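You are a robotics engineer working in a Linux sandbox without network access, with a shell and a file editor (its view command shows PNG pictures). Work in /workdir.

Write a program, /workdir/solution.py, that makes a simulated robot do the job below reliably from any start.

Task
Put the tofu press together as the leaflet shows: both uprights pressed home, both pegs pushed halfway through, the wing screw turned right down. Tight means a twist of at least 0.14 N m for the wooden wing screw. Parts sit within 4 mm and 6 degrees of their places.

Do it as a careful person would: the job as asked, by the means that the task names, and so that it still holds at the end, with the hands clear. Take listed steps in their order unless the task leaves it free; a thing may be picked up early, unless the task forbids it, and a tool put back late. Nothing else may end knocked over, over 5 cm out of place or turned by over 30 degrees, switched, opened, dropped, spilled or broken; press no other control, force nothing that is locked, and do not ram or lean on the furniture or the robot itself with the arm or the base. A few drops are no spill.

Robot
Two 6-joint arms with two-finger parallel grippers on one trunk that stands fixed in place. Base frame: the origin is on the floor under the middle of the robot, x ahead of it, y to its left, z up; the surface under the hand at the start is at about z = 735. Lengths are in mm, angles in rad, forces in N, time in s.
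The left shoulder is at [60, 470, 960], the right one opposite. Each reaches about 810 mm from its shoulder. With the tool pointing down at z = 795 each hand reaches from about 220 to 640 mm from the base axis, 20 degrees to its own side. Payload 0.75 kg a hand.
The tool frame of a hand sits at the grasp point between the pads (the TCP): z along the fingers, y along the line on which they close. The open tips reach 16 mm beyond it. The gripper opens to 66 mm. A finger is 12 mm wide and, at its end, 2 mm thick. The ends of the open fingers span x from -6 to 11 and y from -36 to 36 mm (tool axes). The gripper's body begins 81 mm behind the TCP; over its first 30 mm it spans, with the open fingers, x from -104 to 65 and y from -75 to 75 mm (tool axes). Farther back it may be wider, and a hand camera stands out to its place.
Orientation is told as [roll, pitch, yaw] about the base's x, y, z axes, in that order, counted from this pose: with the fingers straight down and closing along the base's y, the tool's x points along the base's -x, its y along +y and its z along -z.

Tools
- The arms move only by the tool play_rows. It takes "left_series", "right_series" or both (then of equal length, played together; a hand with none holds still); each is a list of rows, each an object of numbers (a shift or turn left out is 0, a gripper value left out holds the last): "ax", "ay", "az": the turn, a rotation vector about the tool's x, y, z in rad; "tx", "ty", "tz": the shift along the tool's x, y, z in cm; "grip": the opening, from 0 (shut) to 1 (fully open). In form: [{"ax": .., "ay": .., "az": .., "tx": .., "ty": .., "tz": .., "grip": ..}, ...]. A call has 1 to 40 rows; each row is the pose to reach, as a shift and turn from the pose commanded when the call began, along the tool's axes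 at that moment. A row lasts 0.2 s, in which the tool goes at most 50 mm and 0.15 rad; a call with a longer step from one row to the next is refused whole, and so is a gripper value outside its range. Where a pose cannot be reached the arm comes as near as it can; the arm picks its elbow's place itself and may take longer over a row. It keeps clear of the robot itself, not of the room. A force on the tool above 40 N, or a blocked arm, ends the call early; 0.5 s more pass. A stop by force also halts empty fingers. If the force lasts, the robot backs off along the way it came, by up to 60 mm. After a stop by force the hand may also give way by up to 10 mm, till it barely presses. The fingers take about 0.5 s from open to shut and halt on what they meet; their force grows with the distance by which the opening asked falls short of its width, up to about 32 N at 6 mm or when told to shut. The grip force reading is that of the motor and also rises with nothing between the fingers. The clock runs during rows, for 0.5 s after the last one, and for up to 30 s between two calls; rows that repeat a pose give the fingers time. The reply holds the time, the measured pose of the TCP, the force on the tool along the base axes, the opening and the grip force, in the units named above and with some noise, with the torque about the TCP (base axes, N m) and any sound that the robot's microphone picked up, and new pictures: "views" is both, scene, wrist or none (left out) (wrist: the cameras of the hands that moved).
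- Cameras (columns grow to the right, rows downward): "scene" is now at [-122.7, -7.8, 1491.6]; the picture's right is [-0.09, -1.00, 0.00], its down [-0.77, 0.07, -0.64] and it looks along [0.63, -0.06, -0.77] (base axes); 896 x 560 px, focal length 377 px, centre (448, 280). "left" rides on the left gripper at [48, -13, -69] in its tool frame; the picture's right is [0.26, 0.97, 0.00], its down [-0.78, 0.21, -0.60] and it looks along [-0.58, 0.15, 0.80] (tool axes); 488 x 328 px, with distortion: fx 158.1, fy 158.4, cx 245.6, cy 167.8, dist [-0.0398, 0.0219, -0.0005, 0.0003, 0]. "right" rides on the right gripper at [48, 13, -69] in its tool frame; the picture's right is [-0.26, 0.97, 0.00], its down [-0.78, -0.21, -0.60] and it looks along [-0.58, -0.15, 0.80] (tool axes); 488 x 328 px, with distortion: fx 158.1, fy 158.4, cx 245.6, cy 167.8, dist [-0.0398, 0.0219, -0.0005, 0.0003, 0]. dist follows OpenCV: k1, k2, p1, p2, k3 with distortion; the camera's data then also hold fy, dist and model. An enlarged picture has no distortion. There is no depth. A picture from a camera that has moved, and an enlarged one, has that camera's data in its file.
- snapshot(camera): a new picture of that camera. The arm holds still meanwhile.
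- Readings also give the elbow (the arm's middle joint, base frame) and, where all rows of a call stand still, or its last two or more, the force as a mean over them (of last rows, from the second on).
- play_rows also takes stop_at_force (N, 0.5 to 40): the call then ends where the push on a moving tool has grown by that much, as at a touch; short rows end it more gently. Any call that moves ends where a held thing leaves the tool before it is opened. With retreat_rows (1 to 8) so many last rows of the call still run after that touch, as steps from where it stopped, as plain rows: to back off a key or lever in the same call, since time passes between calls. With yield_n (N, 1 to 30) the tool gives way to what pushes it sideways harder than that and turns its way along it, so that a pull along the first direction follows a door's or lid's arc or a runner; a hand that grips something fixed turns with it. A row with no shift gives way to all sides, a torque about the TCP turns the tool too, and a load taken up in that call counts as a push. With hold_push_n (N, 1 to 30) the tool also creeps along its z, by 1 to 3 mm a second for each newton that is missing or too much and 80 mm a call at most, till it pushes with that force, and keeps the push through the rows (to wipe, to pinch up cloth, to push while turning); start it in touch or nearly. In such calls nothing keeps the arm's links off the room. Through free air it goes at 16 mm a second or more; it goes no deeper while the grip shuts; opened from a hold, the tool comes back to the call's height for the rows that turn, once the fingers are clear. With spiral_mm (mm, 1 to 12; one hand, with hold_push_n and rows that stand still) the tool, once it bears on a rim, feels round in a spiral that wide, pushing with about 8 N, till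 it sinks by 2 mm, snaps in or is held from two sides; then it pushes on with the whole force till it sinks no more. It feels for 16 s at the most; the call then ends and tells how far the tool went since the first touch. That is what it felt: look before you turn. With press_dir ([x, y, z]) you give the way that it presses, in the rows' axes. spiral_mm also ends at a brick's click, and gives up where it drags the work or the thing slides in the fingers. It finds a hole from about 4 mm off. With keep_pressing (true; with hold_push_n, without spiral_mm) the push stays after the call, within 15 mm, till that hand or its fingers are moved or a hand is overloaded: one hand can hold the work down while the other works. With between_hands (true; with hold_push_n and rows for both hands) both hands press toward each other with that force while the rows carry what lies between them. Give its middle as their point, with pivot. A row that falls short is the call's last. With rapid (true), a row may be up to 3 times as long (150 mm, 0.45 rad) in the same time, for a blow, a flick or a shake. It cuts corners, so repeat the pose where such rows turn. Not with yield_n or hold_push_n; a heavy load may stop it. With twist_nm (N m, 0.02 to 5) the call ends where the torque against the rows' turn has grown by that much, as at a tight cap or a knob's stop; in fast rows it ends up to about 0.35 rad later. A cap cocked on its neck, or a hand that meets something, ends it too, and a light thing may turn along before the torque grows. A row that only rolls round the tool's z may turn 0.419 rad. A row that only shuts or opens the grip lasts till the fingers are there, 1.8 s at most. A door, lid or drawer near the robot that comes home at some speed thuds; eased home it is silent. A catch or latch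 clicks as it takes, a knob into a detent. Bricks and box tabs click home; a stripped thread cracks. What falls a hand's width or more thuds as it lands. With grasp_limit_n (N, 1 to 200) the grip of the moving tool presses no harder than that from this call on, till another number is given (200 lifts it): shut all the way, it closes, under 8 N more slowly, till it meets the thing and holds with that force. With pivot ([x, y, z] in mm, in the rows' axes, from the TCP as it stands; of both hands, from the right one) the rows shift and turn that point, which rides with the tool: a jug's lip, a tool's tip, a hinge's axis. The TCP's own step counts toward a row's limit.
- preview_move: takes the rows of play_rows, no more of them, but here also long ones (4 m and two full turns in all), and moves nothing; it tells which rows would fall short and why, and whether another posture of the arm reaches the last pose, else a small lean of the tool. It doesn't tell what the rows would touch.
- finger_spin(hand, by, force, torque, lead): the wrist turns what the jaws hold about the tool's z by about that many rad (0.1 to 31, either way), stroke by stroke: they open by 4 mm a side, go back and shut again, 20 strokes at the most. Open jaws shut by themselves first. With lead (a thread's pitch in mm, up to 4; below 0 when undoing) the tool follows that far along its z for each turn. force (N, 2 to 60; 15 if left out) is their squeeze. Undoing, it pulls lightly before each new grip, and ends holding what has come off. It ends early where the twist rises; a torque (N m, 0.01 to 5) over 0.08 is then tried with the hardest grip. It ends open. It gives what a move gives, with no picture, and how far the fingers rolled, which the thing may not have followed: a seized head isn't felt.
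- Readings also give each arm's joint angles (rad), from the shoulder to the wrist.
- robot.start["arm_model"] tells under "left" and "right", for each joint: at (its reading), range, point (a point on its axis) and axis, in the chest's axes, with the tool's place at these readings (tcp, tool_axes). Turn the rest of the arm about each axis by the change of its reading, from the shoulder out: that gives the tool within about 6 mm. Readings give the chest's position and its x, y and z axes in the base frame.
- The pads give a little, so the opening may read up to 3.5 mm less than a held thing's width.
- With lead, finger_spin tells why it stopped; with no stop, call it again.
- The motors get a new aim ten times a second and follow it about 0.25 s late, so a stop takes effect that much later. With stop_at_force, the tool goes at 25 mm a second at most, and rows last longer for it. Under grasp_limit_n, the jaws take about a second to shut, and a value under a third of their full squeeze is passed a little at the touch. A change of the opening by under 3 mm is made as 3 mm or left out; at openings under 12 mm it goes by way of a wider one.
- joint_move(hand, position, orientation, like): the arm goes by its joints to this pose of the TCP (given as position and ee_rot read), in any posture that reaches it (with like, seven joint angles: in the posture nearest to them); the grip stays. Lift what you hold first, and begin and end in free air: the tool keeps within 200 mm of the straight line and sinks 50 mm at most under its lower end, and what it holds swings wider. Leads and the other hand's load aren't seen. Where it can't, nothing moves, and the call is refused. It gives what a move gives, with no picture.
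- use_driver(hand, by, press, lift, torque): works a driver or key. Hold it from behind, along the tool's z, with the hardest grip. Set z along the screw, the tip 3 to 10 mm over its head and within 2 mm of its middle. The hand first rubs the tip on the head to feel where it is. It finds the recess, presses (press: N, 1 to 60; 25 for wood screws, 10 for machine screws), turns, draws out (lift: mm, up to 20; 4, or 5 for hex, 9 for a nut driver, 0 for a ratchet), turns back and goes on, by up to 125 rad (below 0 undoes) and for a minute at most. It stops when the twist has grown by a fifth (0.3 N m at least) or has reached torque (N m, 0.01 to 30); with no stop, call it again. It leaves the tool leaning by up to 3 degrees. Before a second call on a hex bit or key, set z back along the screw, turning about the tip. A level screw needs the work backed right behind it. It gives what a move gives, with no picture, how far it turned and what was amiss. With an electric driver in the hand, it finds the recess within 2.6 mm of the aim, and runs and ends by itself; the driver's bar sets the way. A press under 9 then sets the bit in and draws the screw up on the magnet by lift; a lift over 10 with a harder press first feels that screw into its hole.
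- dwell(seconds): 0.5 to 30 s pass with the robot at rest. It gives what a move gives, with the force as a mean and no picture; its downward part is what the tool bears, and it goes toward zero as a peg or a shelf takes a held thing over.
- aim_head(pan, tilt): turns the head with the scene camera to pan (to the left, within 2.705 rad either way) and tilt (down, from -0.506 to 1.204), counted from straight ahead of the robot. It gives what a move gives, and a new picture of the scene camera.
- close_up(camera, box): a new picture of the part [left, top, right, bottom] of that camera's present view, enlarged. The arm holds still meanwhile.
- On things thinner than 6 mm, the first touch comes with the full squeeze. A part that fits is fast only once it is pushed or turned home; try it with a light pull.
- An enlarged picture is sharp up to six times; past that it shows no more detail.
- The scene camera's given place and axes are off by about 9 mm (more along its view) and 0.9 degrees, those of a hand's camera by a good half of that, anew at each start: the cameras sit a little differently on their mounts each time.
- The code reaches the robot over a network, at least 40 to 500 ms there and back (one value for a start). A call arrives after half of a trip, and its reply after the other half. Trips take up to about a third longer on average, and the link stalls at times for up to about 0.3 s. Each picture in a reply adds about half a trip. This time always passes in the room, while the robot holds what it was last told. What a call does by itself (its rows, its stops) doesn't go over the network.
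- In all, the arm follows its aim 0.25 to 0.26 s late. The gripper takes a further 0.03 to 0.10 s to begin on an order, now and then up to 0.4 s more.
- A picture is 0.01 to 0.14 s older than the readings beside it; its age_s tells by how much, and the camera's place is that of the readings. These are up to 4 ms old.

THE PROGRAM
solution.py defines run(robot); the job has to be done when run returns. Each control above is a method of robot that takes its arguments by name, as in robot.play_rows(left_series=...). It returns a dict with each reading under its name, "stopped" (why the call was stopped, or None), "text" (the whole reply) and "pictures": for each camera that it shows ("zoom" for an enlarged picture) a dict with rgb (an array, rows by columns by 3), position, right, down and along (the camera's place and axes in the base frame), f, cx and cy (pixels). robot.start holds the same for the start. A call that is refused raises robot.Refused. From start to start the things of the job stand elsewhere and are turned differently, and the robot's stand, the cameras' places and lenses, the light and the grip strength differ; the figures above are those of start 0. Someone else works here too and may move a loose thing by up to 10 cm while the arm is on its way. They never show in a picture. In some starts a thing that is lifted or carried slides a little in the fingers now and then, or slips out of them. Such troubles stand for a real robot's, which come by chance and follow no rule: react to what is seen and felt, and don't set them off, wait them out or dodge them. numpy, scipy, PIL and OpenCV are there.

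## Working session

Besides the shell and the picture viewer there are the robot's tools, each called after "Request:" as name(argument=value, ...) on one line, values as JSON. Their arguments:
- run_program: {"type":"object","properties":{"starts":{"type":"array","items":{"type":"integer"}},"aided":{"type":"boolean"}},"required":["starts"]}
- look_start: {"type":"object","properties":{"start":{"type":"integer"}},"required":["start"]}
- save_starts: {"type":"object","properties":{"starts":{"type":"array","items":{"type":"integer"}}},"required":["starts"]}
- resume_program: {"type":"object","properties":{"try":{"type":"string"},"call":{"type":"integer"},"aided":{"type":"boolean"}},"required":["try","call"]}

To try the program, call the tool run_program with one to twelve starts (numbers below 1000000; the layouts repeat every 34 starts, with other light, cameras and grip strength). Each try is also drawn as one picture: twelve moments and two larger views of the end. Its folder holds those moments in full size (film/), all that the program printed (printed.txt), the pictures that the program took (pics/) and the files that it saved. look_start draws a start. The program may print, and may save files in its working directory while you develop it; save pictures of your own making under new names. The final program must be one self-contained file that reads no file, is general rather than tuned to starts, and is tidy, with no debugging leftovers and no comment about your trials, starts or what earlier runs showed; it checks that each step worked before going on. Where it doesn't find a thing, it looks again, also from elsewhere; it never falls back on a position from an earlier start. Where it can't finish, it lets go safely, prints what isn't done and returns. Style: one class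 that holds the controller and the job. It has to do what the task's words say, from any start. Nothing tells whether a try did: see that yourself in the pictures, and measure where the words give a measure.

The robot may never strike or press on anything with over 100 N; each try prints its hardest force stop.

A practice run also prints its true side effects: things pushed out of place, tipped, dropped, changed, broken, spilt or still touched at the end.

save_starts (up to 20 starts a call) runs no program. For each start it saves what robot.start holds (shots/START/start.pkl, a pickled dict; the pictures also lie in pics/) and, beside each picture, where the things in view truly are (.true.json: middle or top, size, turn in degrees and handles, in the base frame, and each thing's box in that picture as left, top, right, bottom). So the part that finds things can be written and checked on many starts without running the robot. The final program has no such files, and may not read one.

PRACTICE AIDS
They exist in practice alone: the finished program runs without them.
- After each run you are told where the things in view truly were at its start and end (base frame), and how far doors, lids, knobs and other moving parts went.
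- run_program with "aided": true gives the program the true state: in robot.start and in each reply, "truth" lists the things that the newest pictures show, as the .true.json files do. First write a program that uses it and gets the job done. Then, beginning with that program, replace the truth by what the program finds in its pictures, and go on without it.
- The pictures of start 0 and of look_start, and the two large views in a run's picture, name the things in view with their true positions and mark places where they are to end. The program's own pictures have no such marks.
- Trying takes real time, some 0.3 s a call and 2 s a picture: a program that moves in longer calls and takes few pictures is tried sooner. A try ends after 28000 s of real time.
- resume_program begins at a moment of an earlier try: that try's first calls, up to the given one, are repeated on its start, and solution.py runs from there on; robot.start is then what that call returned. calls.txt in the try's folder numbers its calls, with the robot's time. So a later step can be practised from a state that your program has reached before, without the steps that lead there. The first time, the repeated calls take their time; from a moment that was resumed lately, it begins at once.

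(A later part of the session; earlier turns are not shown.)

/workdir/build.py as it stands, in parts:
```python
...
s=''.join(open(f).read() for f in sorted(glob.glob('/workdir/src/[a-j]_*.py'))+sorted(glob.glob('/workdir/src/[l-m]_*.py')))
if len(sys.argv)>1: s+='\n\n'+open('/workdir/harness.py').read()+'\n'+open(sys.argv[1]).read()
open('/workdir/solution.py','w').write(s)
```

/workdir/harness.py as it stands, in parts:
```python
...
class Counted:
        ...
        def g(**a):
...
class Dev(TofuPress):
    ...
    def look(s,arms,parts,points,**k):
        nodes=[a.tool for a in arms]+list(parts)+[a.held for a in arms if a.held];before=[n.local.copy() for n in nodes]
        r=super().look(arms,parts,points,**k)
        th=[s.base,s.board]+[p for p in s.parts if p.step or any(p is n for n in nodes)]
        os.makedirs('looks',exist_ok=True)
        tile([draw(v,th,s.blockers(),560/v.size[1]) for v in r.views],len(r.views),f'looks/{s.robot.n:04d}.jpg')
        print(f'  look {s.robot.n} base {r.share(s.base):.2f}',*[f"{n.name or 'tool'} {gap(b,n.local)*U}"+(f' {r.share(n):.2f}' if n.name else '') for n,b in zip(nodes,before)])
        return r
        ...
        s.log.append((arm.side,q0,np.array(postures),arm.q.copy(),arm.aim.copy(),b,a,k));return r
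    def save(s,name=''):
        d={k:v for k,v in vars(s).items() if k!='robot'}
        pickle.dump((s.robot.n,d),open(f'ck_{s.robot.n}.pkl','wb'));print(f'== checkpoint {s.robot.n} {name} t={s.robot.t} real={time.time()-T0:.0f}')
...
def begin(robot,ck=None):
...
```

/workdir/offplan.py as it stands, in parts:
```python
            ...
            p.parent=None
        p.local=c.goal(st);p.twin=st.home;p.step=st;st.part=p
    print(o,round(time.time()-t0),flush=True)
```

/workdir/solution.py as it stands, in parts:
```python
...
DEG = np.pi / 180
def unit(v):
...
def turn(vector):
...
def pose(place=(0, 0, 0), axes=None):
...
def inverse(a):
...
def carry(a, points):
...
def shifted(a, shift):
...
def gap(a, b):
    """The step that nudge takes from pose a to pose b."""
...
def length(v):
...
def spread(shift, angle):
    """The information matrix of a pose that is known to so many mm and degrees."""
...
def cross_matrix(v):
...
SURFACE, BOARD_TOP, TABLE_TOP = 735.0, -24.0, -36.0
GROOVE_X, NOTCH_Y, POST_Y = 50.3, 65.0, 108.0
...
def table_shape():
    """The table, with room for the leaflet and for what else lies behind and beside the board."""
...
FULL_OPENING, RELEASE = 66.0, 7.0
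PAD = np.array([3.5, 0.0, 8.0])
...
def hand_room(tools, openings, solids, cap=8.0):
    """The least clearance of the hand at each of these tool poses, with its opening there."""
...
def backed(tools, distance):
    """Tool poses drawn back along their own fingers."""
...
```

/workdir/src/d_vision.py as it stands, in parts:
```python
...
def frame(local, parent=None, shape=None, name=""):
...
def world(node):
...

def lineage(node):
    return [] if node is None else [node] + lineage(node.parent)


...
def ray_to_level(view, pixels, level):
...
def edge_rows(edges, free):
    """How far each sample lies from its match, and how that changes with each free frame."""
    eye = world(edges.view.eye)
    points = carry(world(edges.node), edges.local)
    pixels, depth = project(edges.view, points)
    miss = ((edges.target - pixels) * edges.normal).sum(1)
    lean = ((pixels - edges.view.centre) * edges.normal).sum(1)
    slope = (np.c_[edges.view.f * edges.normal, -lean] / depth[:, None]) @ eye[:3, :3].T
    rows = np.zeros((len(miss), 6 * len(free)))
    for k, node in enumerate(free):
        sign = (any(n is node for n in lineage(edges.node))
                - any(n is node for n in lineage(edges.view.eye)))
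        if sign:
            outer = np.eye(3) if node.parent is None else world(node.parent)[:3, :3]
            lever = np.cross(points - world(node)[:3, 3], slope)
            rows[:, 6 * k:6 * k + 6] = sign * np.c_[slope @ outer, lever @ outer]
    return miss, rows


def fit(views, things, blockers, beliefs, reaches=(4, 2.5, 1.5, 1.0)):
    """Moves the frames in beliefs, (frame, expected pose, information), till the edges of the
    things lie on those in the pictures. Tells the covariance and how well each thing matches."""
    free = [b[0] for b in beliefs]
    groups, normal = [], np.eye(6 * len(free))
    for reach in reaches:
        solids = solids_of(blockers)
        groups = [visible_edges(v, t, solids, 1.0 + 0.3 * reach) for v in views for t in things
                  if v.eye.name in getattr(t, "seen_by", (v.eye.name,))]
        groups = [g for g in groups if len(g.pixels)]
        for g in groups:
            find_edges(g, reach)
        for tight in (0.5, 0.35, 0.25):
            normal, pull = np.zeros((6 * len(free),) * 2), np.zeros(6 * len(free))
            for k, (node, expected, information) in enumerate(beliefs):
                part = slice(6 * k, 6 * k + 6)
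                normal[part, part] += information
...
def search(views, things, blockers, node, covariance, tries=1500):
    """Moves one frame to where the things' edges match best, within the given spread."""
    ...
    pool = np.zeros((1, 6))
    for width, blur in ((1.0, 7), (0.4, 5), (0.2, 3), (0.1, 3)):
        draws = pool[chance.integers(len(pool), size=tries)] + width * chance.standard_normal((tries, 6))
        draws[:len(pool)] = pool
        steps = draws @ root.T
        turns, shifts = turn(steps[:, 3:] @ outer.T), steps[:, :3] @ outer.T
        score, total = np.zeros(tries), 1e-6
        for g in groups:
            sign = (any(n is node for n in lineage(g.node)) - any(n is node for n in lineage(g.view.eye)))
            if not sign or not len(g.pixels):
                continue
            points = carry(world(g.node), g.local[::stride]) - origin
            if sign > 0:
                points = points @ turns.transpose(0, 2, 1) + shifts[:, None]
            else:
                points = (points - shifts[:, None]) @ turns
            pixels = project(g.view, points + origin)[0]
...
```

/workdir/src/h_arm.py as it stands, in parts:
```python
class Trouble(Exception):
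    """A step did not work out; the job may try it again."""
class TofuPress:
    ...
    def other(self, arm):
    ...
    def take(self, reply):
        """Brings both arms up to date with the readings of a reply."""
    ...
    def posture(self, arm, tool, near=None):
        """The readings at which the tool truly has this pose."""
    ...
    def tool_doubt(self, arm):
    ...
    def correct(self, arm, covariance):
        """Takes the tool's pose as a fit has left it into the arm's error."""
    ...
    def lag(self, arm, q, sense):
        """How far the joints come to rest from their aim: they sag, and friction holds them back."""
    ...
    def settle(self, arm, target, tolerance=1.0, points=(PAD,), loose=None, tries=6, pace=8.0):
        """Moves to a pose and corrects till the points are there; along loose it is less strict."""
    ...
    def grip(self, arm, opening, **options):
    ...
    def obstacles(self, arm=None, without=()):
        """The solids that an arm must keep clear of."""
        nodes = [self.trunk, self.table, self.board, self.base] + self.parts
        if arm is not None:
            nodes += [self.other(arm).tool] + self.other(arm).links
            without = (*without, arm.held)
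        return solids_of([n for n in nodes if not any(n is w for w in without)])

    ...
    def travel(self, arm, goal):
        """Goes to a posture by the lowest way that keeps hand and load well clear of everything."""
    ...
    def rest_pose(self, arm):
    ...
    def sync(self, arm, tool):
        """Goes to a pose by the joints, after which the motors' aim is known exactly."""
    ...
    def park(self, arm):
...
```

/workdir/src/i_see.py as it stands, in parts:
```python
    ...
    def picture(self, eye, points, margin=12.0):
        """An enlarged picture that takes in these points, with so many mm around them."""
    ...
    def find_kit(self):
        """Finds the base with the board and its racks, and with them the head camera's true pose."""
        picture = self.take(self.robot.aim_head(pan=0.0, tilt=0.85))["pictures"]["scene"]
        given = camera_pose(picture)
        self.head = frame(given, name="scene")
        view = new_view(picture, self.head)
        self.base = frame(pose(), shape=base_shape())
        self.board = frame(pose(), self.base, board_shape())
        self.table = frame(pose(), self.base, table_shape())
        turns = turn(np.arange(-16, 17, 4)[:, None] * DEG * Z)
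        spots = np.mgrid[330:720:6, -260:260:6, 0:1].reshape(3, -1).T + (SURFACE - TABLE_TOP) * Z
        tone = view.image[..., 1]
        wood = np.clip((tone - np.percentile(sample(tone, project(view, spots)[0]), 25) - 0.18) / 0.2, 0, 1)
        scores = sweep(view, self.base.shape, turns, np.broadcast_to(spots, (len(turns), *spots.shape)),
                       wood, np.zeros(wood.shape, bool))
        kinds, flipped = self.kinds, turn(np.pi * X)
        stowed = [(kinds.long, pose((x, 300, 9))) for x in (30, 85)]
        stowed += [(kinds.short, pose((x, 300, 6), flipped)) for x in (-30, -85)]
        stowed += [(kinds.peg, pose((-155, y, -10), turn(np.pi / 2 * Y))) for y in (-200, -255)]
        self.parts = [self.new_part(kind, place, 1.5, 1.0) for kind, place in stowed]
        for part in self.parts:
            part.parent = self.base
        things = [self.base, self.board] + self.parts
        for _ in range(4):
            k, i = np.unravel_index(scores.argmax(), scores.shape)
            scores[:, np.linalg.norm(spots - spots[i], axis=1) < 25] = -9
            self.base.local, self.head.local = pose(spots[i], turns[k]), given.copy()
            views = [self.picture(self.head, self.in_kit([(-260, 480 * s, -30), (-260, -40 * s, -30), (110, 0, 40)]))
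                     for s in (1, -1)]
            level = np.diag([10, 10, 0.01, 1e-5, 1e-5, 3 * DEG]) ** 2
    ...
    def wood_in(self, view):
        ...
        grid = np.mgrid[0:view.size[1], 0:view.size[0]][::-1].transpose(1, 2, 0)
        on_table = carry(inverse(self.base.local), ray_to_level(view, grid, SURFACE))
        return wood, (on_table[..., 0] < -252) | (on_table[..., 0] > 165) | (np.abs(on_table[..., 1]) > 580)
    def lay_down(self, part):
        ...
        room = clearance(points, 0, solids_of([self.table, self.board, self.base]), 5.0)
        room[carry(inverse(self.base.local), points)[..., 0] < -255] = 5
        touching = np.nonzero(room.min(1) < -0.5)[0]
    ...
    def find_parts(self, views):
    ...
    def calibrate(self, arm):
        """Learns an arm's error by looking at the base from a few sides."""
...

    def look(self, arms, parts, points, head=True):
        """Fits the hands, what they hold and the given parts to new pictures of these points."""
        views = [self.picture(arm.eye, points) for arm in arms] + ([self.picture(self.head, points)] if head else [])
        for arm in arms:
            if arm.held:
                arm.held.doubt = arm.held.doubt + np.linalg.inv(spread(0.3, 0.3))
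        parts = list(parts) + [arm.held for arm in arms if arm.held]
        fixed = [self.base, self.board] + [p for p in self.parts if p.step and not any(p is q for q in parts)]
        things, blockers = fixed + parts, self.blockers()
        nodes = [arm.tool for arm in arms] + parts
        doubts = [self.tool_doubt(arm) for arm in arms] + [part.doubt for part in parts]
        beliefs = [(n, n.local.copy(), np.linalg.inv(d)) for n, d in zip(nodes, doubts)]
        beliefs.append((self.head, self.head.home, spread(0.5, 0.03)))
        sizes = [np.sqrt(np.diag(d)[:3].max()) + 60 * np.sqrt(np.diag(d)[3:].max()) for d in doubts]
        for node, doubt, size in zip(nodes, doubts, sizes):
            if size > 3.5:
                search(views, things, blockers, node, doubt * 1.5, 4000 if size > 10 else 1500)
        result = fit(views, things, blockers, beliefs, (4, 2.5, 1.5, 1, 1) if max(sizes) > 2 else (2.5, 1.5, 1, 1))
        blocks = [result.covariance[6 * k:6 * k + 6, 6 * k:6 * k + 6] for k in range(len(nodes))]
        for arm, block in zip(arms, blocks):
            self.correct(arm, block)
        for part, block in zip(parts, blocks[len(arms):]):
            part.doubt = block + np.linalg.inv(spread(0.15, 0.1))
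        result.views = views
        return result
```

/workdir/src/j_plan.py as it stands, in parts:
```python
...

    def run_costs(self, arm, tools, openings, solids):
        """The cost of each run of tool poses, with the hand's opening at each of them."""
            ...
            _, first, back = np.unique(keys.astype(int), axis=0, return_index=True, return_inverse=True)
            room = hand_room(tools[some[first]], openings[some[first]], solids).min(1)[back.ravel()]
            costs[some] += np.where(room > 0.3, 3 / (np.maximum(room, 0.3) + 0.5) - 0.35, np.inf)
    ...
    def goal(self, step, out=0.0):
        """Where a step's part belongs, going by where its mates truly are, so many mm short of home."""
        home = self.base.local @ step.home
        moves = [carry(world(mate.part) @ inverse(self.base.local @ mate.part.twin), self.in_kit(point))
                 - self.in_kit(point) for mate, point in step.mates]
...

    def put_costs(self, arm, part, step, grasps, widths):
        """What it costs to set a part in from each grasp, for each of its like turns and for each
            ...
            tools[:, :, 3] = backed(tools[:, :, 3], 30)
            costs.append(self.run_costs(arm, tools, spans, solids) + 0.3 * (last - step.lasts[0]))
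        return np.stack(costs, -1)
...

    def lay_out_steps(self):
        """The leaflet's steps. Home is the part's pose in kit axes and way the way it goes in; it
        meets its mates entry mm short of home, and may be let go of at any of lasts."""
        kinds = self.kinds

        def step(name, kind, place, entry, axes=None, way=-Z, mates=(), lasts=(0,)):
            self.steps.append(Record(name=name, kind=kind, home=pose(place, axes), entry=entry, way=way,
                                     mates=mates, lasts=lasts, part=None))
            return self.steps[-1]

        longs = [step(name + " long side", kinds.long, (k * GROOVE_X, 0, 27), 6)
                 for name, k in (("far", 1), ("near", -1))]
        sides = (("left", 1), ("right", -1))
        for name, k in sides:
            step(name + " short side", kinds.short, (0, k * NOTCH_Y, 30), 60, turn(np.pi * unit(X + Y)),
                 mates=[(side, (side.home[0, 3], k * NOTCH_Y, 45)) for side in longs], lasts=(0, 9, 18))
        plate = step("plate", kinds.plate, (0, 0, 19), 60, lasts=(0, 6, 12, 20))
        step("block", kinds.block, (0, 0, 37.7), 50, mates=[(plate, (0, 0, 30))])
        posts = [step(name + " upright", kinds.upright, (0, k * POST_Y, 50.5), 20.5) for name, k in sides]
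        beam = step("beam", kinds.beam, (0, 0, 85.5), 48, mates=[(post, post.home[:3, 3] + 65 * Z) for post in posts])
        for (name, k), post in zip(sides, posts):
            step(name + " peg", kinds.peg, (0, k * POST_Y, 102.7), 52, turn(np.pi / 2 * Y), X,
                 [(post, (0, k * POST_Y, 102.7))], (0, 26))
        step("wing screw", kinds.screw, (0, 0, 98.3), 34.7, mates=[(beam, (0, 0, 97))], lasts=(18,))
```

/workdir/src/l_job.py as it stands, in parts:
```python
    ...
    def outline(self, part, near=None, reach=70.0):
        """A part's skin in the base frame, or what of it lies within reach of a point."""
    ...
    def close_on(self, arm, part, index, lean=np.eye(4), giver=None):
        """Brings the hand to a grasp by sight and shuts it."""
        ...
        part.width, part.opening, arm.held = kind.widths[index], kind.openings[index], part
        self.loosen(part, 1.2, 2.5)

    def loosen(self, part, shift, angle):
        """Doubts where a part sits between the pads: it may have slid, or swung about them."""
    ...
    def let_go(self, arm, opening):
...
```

View /workdir/m.png

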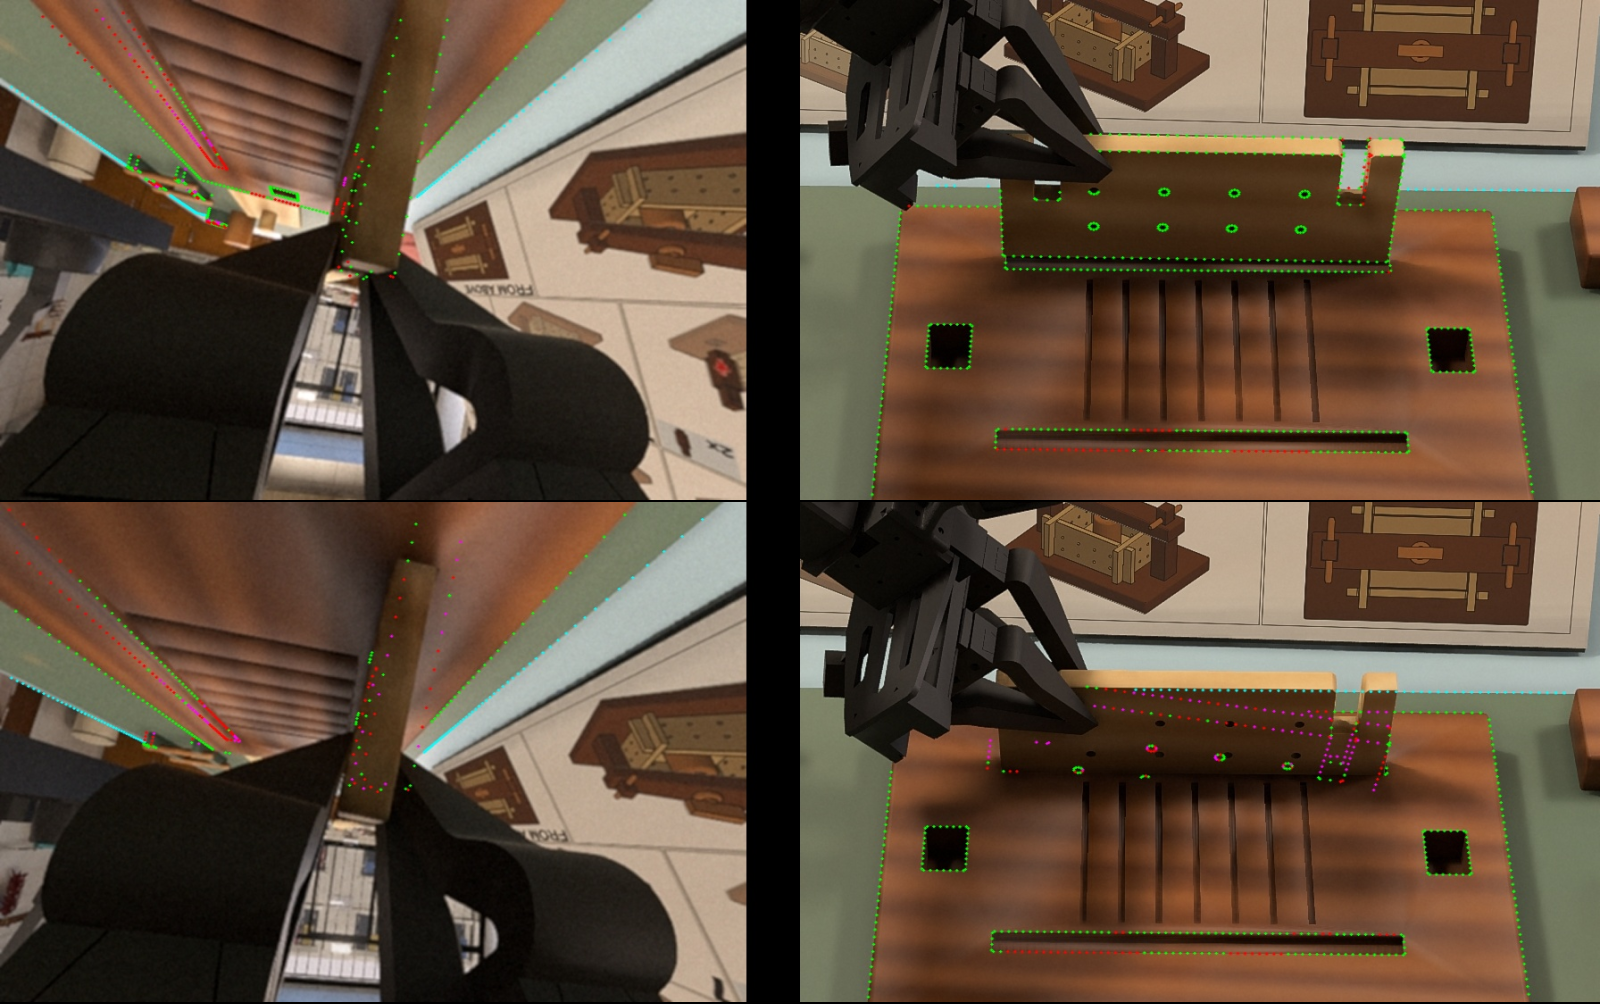

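```bash
cd /workdir; python3 - <<'E'
import re
def sub(f,a,b,n=1):
    s=open(f).read();assert a in s,(f,a);open(f,'w').write(s.replace(a,b) if n==0 else s.replace(a,b,n))
f='src/i_see.py'
sub(f,"self.table = frame(pose(), self.base, table_shape())","self.table = frame(pose(), self.board, table_shape())")
sub(f,"""        for part in self.parts:
            part.local, part.parent = world(part), None
        self.head.home""","""        for node in self.parts + [self.board]:
            attach(node, None)
        self.base.doubt = sliding(0.5)
        self.head.home""")
sub(f,"carry(inverse(self.base.local), ray_to_level(view, grid, SURFACE))","carry(inverse(self.board.local), ray_to_level(view, grid, SURFACE))")
sub(f,"room[carry(inverse(self.base.local), points)[..., 0] < -255] = 5","room[carry(inverse(self.board.local), points)[..., 0] < -255] = 5")
s=open(f).read();i=s.index("    def look(self")
s=s[:i]+'''    def look(self, arms, parts, points, head=True):
        """Fits the hands, what they hold, the base and the given parts to new pictures of these
        points. Where one of the parts does not match, it is sought more widely."""
        views = [self.picture(arm.eye, points) for arm in arms] + ([self.picture(self.head, points)] if head else [])
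        held = [arm.held for arm in arms if arm.held]
        for part in held:
            part.doubt = part.doubt + np.linalg.inv(spread(0.4, 0.5))
        parts = [part for part in parts if not among(part, held)] + held
        nodes = [arm.tool for arm in arms] + parts + [self.base]
        things = [self.base, self.board] + [p for p in self.parts if p.step or among(p, parts)]
        starts = [node.local.copy() for node in nodes]
        doubts = [self.tool_doubt(arm) for arm in arms] + [node.doubt for node in nodes[len(arms):]]
        result = self.match(views, things, nodes, starts, doubts)
        poor = [part for part in parts if result.share(part) < 0.62]
        if poor:
            found = [node.local for node in nodes]
            for k, node in enumerate(nodes):
                if among(node, poor):
                    doubts[k] = doubts[k] + (swinging(node, 5, 11) if among(node, held) else sliding(7, 5))
            second = self.match(views, things, nodes, starts, doubts)
            if second.share(*poor) > result.share(*poor) + 0.06:
                result = second
            else:
                for node, place in zip(nodes, found):
                    node.local = place
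        blocks = [result.covariance[6 * k:6 * k + 6, 6 * k:6 * k + 6] for k in range(len(nodes))]
        for arm, block in zip(arms, blocks):
            self.correct(arm, block)
        for part, block in zip(parts, blocks[len(arms):]):
            part.doubt = block + np.linalg.inv(spread(0.15, 0.1))
        self.base.doubt = blocks[-1] + sliding(0.1)
        result.views = views
        return result

    def match(self, views, things, nodes, starts, doubts):
        """Fits frames from these starting poses, with a search first for those much in doubt."""
        blockers = self.blockers()
        for node, start in zip(nodes, starts):
            node.local = start.copy()
        sizes = [np.sqrt(np.diag(d)[:3].max()) + 60 * np.sqrt(np.diag(d)[3:].max()) for d in doubts]
        for node, doubt, size in zip(nodes, doubts, sizes):
            if size > 3.5:
                search(views, things, blockers, node, doubt * 1.5, 4000 if size > 10 else 1500)
        beliefs = [(node, start, np.linalg.inv(doubt)) for node, start, doubt in zip(nodes, starts, doubts)]
        beliefs.append((self.head, self.head.home, spread(0.4, 0.02)))
        return fit(views, things, blockers, beliefs, (4, 2.5, 1.5, 1, 1) if max(sizes) > 2 else (2.5, 1.5, 1, 1))
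'''
open(f,'w').write(s)
sub('src/d_vision.py','''def lineage(node):''','''def attach(node, parent):
    """Gives a frame another parent and leaves it where it is."""
    node.local = world(node) if parent is None else inverse(world(parent)) @ world(node)
    node.parent = parent


def among(node, nodes):
    return any(node is other for other in nodes)


def sliding(shift, angle=None):
    """The covariance of a pose that may have slid and turned on a level top."""
    return np.diag(np.r_[shift, shift, 0.02 * shift, np.array([0.01, 0.01, 1]) * (angle or 0.4 * shift) * DEG] ** 2)


def swinging(part, shift, angle):
    """The covariance of a held part that may have slid between the pads, or swung about them."""
    lever = np.eye(6)
    lever[:3, 3:] = -cross_matrix(part.local[:3, 3] - PAD)
    return lever @ np.diag(np.r_[shift, 0.7, shift, np.array([1.5, angle, 1.5]) * DEG] ** 2) @ lever.T


def lineage(node):''')
sub('src/d_vision.py','''        sign = (any(n is node for n in lineage(edges.node))
                - any(n is node for n in lineage(edges.view.eye)))''','''        sign = among(node, lineage(edges.node)) - among(node, lineage(edges.view.eye))''')
sub('src/d_vision.py','''sign = (any(n is node for n in lineage(g.node)) - any(n is node for n in lineage(g.view.eye)))''','''sign = among(node, lineage(g.node)) - among(node, lineage(g.view.eye))''')
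sub('src/d_vision.py','''for v in views for t in things
                  if v.eye.name in getattr(t, "seen_by", (v.eye.name,))]''','''for v in views for t in things]''')
sub('src/d_vision.py','''for v in views for t in things
              if v.eye.name in getattr(t, "seen_by", (v.eye.name,))]''','''for v in views for t in things]''')
sub('src/h_arm.py','if not any(n is w for w in without)]','if not among(n, without)]')
f='src/j_plan.py'
sub(f,"inverse(self.base.local @ mate.part.twin)","inverse(self.base.local @ mate.part.home)")
sub(f,"def run_costs(self, arm, tools, openings, solids):","def run_costs(self, arm, tools, openings, solids, slack=0.0):")
sub(f,"solids).min(1)[back.ravel()]","solids).min(1)[back.ravel()] + slack")
sub(f,"def put_costs(self, arm, part, step, grasps, widths):","def put_costs(self, arm, part, step, grasps, widths, slack=0.0):")
sub(f,"self.run_costs(arm, tools, spans, solids) + 0.3","self.run_costs(arm, tools, spans, solids, slack) + 0.3")
s=open(f).read();i=s.index("    def lay_out_steps")
s=s[:i]+'''    def lay_out_steps(self):
        """The leaflet's steps. Home is the part's pose in kit axes and way the way it goes in. It has
        to pass gates, so many mm short of home, with some play; it may be let go of at any of lasts."""
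        kinds = self.kinds

        def step(name, kind, place, gates, play, axes=None, way=-Z, mates=(), lasts=(0,)):
            self.steps.append(Record(name=name, kind=kind, home=pose(place, axes), gates=gates, entry=gates[0],
                                     play=play, way=way, mates=mates, lasts=lasts, part=None))
            return self.steps[-1]

        longs = [step(name + " long side", kinds.long, (k * GROOVE_X, 0, 27), [6], 0.5)
                 for name, k in (("far", 1), ("near", -1))]
        sides = (("left", 1), ("right", -1))
        for name, k in sides:
            step(name + " short side", kinds.short, (0, k * NOTCH_Y, 30), [60, 30], 0.5, turn(np.pi * unit(X + Y)),
                 mates=[(side, (side.home[0, 3], k * NOTCH_Y, 45)) for side in longs], lasts=(0, 9, 18))
        plate = step("plate", kinds.plate, (0, 0, 19), [60], 1.0, lasts=(0, 6, 12, 20))
        step("block", kinds.block, (0, 0, 37.7), [50, 28], 0.8, mates=[(plate, (0, 0, 30))])
        posts = [step(name + " upright", kinds.upright, (0, k * POST_Y, 50.5), [20.5], 0.5) for name, k in sides]
        beam = step("beam", kinds.beam, (0, 0, 85.5), [48], 0.7,
                    mates=[(post, post.home[:3, 3] + 65 * Z) for post in posts])
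        for (name, k), post in zip(sides, posts):
            step(name + " peg", kinds.peg, (0, k * POST_Y, 102.7), [52], 0.6, turn(np.pi / 2 * Y), X,
                 [(post, (0, k * POST_Y, 102.7))], (0, 26))
        step("wing screw", kinds.screw, (0, 0, 98.3), [34.7], 0.8, mates=[(beam, (0, 0, 97))], lasts=(18,))
'''
open(f,'w').write(s)
f='src/l_job.py'
s=open(f).read()
s=s.replace("        self.loosen(part, 1.2, 2.5)\n","        part.doubt = swinging(part, 1.2, 2.5)\n")
i=s.index("    def loosen(")
s=s[:i]+'''    def let_go(self, arm):
        """Opens the fingers as far as there is room, and draws them back."""
        part, arm.held = arm.held, None
        if part.parent is arm.tool:
            attach(part, self.base if part.step else None)
            part.doubt = np.linalg.inv(spread(1.5, 1.5))
        way = np.array([backed(arm.tool.local, d) for d in (0, 12, 25)])
        openings = np.minimum(arm.opening + 1 + np.array([RELEASE, 10, 14, 20]), FULL_OPENING)
        solids = self.obstacles(arm, [part])
        rooms = np.array([hand_room(way, opening, solids, 3.0).min() for opening in openings])
        self.play(arm, [arm.q - self.lag(arm, arm.q, np.zeros(6))], 20)
        self.grip(arm, openings[np.argmax(rooms + 0.02 * openings)])
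        self.slide(arm, way[1], 4.0, free=False)
        self.slide(arm, backed(way[0], 45), 10.0)

    def pick(self, part, plan):
        arm = plan.arm
        self.close_on(arm, part, plan.index, plan.lean)
        self.slide(arm, shifted(arm.tool.local, 32 * Z))

    def pass_on(self, giver, part, step):
        taker, meeting = self.other(giver), self.plan_meeting(giver, part, step)
        self.travel(giver, self.posture(giver, meeting.place @ inverse(part.local)))
        self.close_on(taker, part, meeting.index, giver=giver)
        self.let_go(giver)
        self.park(giver)
        return taker

    def fetch(self, step):
        """Gets a part for this step into a hand that can set it in."""
        arm = next((arm for arm in self.arms if arm.held), None)
        if arm is None:
            options = [(self.plan_pick(part, step), part) for part in self.parts
                       if part.kind is step.kind and not part.step]
            plan, part = min(options, key=lambda option: option[0].cost)
            if not np.isfinite(plan.cost):
                raise Trouble(f"there is no way to take the {step.kind.name}")
            arm = plan.arm
            self.park(self.other(arm))
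            self.pick(part, plan)
            if not plan.direct:
                arm = self.pass_on(arm, part, step)
        for _ in range(2):
            if np.isfinite(self.plan_put(arm, step).cost):
                return arm
            arm = self.pass_on(arm, arm.held, step)
        return arm

    # ------------------------------------------------------------ setting in

    def plan_put(self, arm, step):
        part = arm.held
        costs = self.put_costs(arm, part, step, inverse(part.local)[None], np.array([part.width]), 1.5)[0]
        twin, last = np.unravel_index(costs.argmin(), costs.shape)
        return Record(cost=costs.min(), twin=part.kind.twins[twin], last=step.lasts[last])

    def way_in(self, step):
        return self.base.local[:3, :3] @ step.way

    def misfit(self, part, step):
        """How far a part is short of home, how far to the side of its way, and by what angle askew."""
        here, way = world(part), self.way_in(step)
        steps = [gap(here, self.goal(step) @ twin) for twin in part.kind.twins]
        off = min(steps, key=lambda s: length(s[3:]))
        if len(steps) > 2:
            off[3:] -= here[:3, 2] * (here[:3, 2] @ off[3:])
        return Record(out=off[:3] @ way, aside=length(off[:3] - way * (off[:3] @ way)), askew=length(off[3:]))

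    def tool_for(self, part, step, out, aside=np.zeros(3)):
        """The tool pose at which a held part is so many mm short of home."""
        return shifted(self.goal(step, out), aside) @ inverse(step.home) @ part.home @ inverse(part.local)

    def look_at(self, arms, part, step):
        """Looks at a part together with its place and its mates."""
        points = np.vstack([self.outline(part), carry(self.goal(step), part.shape.skin)])
        seen = self.look(arms, [part] + [mate.part for mate, _ in step.mates], points)
        if seen.share(part) < 0.4:
            raise Trouble(f"the {part.name} is not where it should be")

    def line_up(self, arm, part, step, out, aside=np.zeros(3), tries=7):
        """Holds a part over its place, with its leading end well aligned."""
        ahead = part.shape.skin @ (part.home[:3, :3].T @ step.way)
        points = carry(part.local, part.shape.skin[ahead > ahead.max() - 2])
        self.settle(arm, self.tool_for(part, step, out, aside), step.play, points, self.way_in(step), tries, 6.0)

    def feed(self, arm, part, step, last, aside):
        """Leads a part on by short, light steps till it is there or goes no farther."""
        stalls, out = 0, self.misfit(part, step).out
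        while out > last + 0.6 and stalls < (4 if out > last + 1.8 else 1):
            ahead = max([gate - 1 for gate in step.gates if gate - 3 < out], key=lambda gate: -gate, default=last)
            ahead = max([gate for gate in step.gates if gate - 3 < out] + [last])
            stride = np.clip(out - ahead - 2, 3.5, 9.0) + 0.8 * stalls
            self.slide(arm, self.tool_for(part, step, max(out - stride, last - 2.5), aside), 4.0, free=False)
            before, out = out, self.misfit(part, step).out
            stalls = stalls + 1 if before - out < 0.6 else 0
        part.doubt = part.doubt + swinging(part, 0.8, 1.2)
        self.base.doubt = self.base.doubt + sliding(0.8)
        for mate, _ in step.mates:
            mate.part.doubt = mate.part.doubt + np.linalg.inv(spread(0.3, 0.5))

    def put(self, arm, step):
        """Sets the held part in, as far as it goes without force. Where it catches, it is lifted a
        little and tried again slightly to one side."""
        part, plan = arm.held, self.plan_put(arm, step)
        if not np.isfinite(plan.cost):
            raise Trouble(f"the {part.name} cannot be set in as it is held")
        part.home = step.home @ plan.twin
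        self.travel(arm, self.posture(arm, self.tool_for(part, step, step.entry + 22)))
        part.doubt = part.doubt + swinging(part, 1.0, 1.5)
        self.look_at([arm], part, step)
        self.line_up(arm, part, step, step.entry + 7, tries=2)
        self.look_at([arm], part, step)
        gate, across = step.entry, np.cross(self.way_in(step), Y)
        for attempt in range(9):
            aside = 0.55 * np.sqrt(max(attempt - 1, 0)) * turn(2.4 * attempt * self.way_in(step)) @ across
            self.line_up(arm, part, step, gate + 3, aside)
            self.feed(arm, part, step, plan.last, aside)
            self.look_at([arm], part, step)
            out = self.misfit(part, step).out
            if out < plan.last + 2.2 or out < step.gates[-1] - 7:
                part.step, step.part = step, part
                return
            gate = min([gate for gate in step.gates if gate > out - 5], default=step.entry)
        raise Trouble(f"the {part.name} does not go in")

    def prepare(self):
        for arm in self.arms:
            self.sync(arm, self.rest_pose(arm))
        self.find_parts(self.find_kit())
        self.lay_out_steps()
        for arm in self.arms:
            self.calibrate(arm)
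            self.park(arm)
'''
s=s.replace('''            ahead = max([gate - 1 for gate in step.gates if gate - 3 < out], key=lambda gate: -gate, default=last)
''','')
open(f,'w').write(s)
sub('offplan.py','p.twin=st.home','p.home=st.home')
h=open('harness.py').read()
h=h.replace("nodes=[a.tool for a in arms]+list(parts)+[a.held for a in arms if a.held];","nodes=[a.tool for a in arms]+[p for p in parts if not any(a.held is p for a in arms)]+[a.held for a in arms if a.held];b0=s.base.local.copy();")
h=h.replace("base {r.share(s.base):.2f}'","base {r.share(s.base):.2f} {(gap(b0,s.base.local)*U)[[0,1,5]]}'")
h=h.replace("    def save(s","""    def take(s,reply):
        r=super().take(reply)
        if hasattr(s,'log2'): s.log2.append([(a.q.copy(),a.aim.copy(),a.force,a.torque) for a in s.arms])
        t=reply.get('text','')
        for l in t.split('\\n'):
            if any(w in l.lower() for w in('sound','click','thud','crack','heard','microphone')): print('   SOUND',s.robot.n if hasattr(s.robot,'n') else 0,l)
        return r
    def slide(s,arm,target,pace=8.0,free=True):
        super().slide(arm,target,pace,free)
        if getattr(s,'cur',None) and arm.held and hasattr(arm.held,'home') and not free:
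            m=s.misfit(arm.held,s.cur);s.trace.append(f'{m.out:.1f}/{m.aside:.1f}')
    def feed(s,arm,part,step,*a,**k):
        s.cur=step;m=s.misfit(part,step);s.trace=[f'{m.out:.1f}/{m.aside:.1f}']
        try: return super().feed(arm,part,step,*a,**k)
        finally: s.cur=None;print('  feed',s.robot.n,*s.trace,'F',arm.force)
    def plan_pick(s,part,step):
        t=time.time();o=super().plan_pick(part,step);k=part.kind;g=k.grasps[o.index]
        print(f'  plan {part.name} {o.arm.side} cost {o.cost:.1f} direct {o.direct} w{k.widths[o.index]} pad {carry(g,PAD)} tilt {np.arccos(-(world(part)@g)[2,2])/DEG:.0f} ({time.time()-t:.1f}s)');return o
    def plan_meeting(s,giver,part,step):
        t=time.time();o=super().plan_meeting(giver,part,step);k=part.kind;g=k.grasps[o.index]
        print(f'  meet cost {o.cost:.1f} w{k.widths[o.index]} pad {carry(g,PAD)} at {o.place[:3,3]} ({time.time()-t:.1f}s)');return o
    def rep(s,step):
        m=s.misfit(step.part,step);print(f'  {step.name}: out {m.out:.1f} aside {m.aside:.1f} askew {m.askew/DEG:.1f} at {world(step.part)[:3,3]}')
    def save(s""")
open('harness.py','w').write(h)
E
cat > x3.py <<'E'
def run(robot):
    c=begin(robot);c.prepare();c.save('prepared')
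    for st in c.steps[:6]:
        print('##',st.name)
        arm=c.fetch(st);c.save('fetched');c.put(arm,st);c.rep(st);c.let_go(arm);c.look_at([arm],st.part,st);c.rep(st);c.save(st.name)
E
python3 build.py x3.py; python3 -c "import ast;ast.parse(open('solution.py').read())"
```

```text
(no output)
```

Request:
run_program(starts=[18])

```text
start 18: the program crashed; ended at 509 s after 257 calls; force stops 0; side effects: none; picture: runs/014_start18/film.png
truly, at the start (base frame, mm): long mould side middle [575.0, 270.0, 780.0], turned -90.0 degrees; short mould side middle [460.0, 270.0, 777.0], turned -90.0 degrees; locking peg middle [335.0, -230.0, 761.0], turned -90.0 degrees; long mould side middle [520.0, 270.0, 780.0], turned -90.0 degrees; short mould side middle [405.0, 270.0, 777.0], turned -90.0 degrees; locking peg middle [335.0, -285.0, 761.0], turned -90.0 degrees; pressing plate middle [455.0, -275.0, 766.0], turned -90.0 degrees; pressure block middle [393.0, -377.0, 775.0], turned 17.0 degrees; press beam middle [568.0, -335.0, 759.0], turned -90.0 degrees; press upright middle [359.0, 400.0, 760.0], turned 174.0 degrees; press upright middle [274.0, 309.0, 760.0], turned 170.0 degrees; wooden wing screw middle [485.0, -479.0, 762.0], turned -24.0 degrees; tofu press board middle [440.0, -30.0, 753.0], turned -90.0 degrees; tofu press base middle [490.0, -30.0, 759.0], turned -90.0 degrees; tofu press leaflet middle [749.0, -16.0, 868.0], turned -92.0 degrees
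truly, at the end (base frame, mm): long mould side middle [440.0, -31.0, 798.0], turned -90.0 degrees; short mould side middle [490.0, 34.0, 801.0], turned 0.0 degrees; locking peg middle [335.0, -230.0, 761.0], turned -90.0 degrees; long mould side middle [540.0, -31.0, 798.0], turned -90.0 degrees; short mould side middle [489.0, -96.0, 801.0], turned 180.0 degrees; locking peg middle [335.0, -285.0, 761.0], turned -90.0 degrees; pressing plate middle [491.0, -45.0, 820.0], turned -90.0 degrees; pressure block middle [393.0, -377.0, 775.0], turned 17.0 degrees; press beam middle [568.0, -335.0, 759.0], turned -90.0 degrees; press upright middle [359.0, 400.0, 760.0], turned 176.0 degrees; press upright middle [274.0, 309.0, 760.0], turned 170.0 degrees; wooden wing screw middle [485.0, -479.0, 762.0], turned -23.0 degrees; tofu press base middle [490.0, -30.0, 759.0], turned -90.0 degrees; tofu press board middle [440.0, -30.0, 753.0], turned -90.0 degrees; tofu press leaflet middle [749.0, -16.0, 868.0], turned -92.0 degrees; five-dot tile middle [289.0, 660.0, 740.0], turned 0.0 degrees
0.28  0.26 -0.04] tool [ 0.14 -0.44 -0.42 -0.01 -0.05 -0.07] long side [-0.08 -0.21 -0.14 -0.02 -0.08  0.2 ] 0.96 long side [-0.4   0.13 -0.25 -0.18 -0.04  0.11] 0.97 short side [ 0.2  -0.26 -0.02  0.33 -0.24  0.4 ] 0.90
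  right short side: out -0.6 aside 0.0 askew 0.5 at [488.08 -99.98 800.37]
  look 217 base 0.97 [ 0.   -0.05  0.01] tool [-0.12  0.11 -0.08  0.01  0.03  0.02] short side [-0.41  0.07 -0.18  0.55  0.17  0.06] 0.88 long side [ 0.01  0.01 -0.09  0.04 -0.03 -0.01] 0.93 long side [-0.09  0.04 -0.04  0.01  0.02 -0.04] 0.96
  right short side: out -0.8 aside 0.3 askew 0.7 at [487.69 -99.96 800.18]
== checkpoint 217 right short side t=436.8 real=413
## plate
  plan plate right cost 2.3 direct True w21.6 pad [0. 0. 9.] tilt 30 (0.3s)
  look 221 base 0.99 [-0.09 -0.03 -0.01] tool [ 0.43  0.28  0.61  0.03 -0.05 -0.04] plate [-0.1   0.04  0.04  0.15  0.15  0.07] 0.95
  look 224 base 0.99 [-0.05  0.03 -0.  ] tool [-0.17 -0.22  0.22 -0.06 -0.1  -0.  ] plate [ 22.87 -19.47   0.07   0.01   0.07  -0.14] 0.96
== checkpoint 228 fetched t=460.8 real=432
  look 231 base 0.99 [ 0.03 -0.03  0.  ] tool [-0.04  0.65 -0.3   0.16  0.05 -0.02] plate [-1.39  0.44  1.48 -0.38  0.06 -0.64] 0.70
  look 235 base 0.99 [ 0.04 -0.02  0.  ] tool [-0.    0.09 -0.35  0.06  0.08  0.02] plate [ 0.01 -0.06  0.32 -0.   -0.13 -0.34] 0.68
  feed 249 65.0/0.4 61.7/1.8 58.7/0.9 55.2/0.8 47.2/0.6 38.7/1.3 31.3/1.0 24.4/2.1 23.8/3.6 23.8/3.6 23.6/3.9 23.5/4.0 23.1/4.8 F [ 5.6  4.3 10.3]
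  look 251 base 0.99 [ 0.31 -0.29  0.01] tool [ 0.48  0.42  0.05  0.01 -0.07  0.05] plate [ 0.16 -0.25  0.05  0.48  0.11  0.12] 0.41
  plate: out 23.0 aside 5.5 askew 1.7 at [490.48 -30.38 813.02]
  look 257 base 0.98 [ 0.04  0.23 -0.  ] tool [ 0.3  -1.17 -0.1  -0.03 -0.08 -0.01] plate [-0.38  0.06  0.75  0.52  0.29  0.87] 0.38
Traceback (most recent call last):
  File "solution.py", line 1756, in run
    arm=c.fetch(st);c.save('fetched');c.put(arm,st);c.rep(st);c.let_go(arm);c.look_at([arm],st.part,st);c.rep(st);c.save(st.name)
                                                                            ~~~~~~~~~^^^^^^^^^^^^^^^^^^
  File "solution.py", line 1626, in look_at
    raise Trouble(f"the {part.name} is not where it should be")
<run_path>.Trouble: the plate is not where it should be
```

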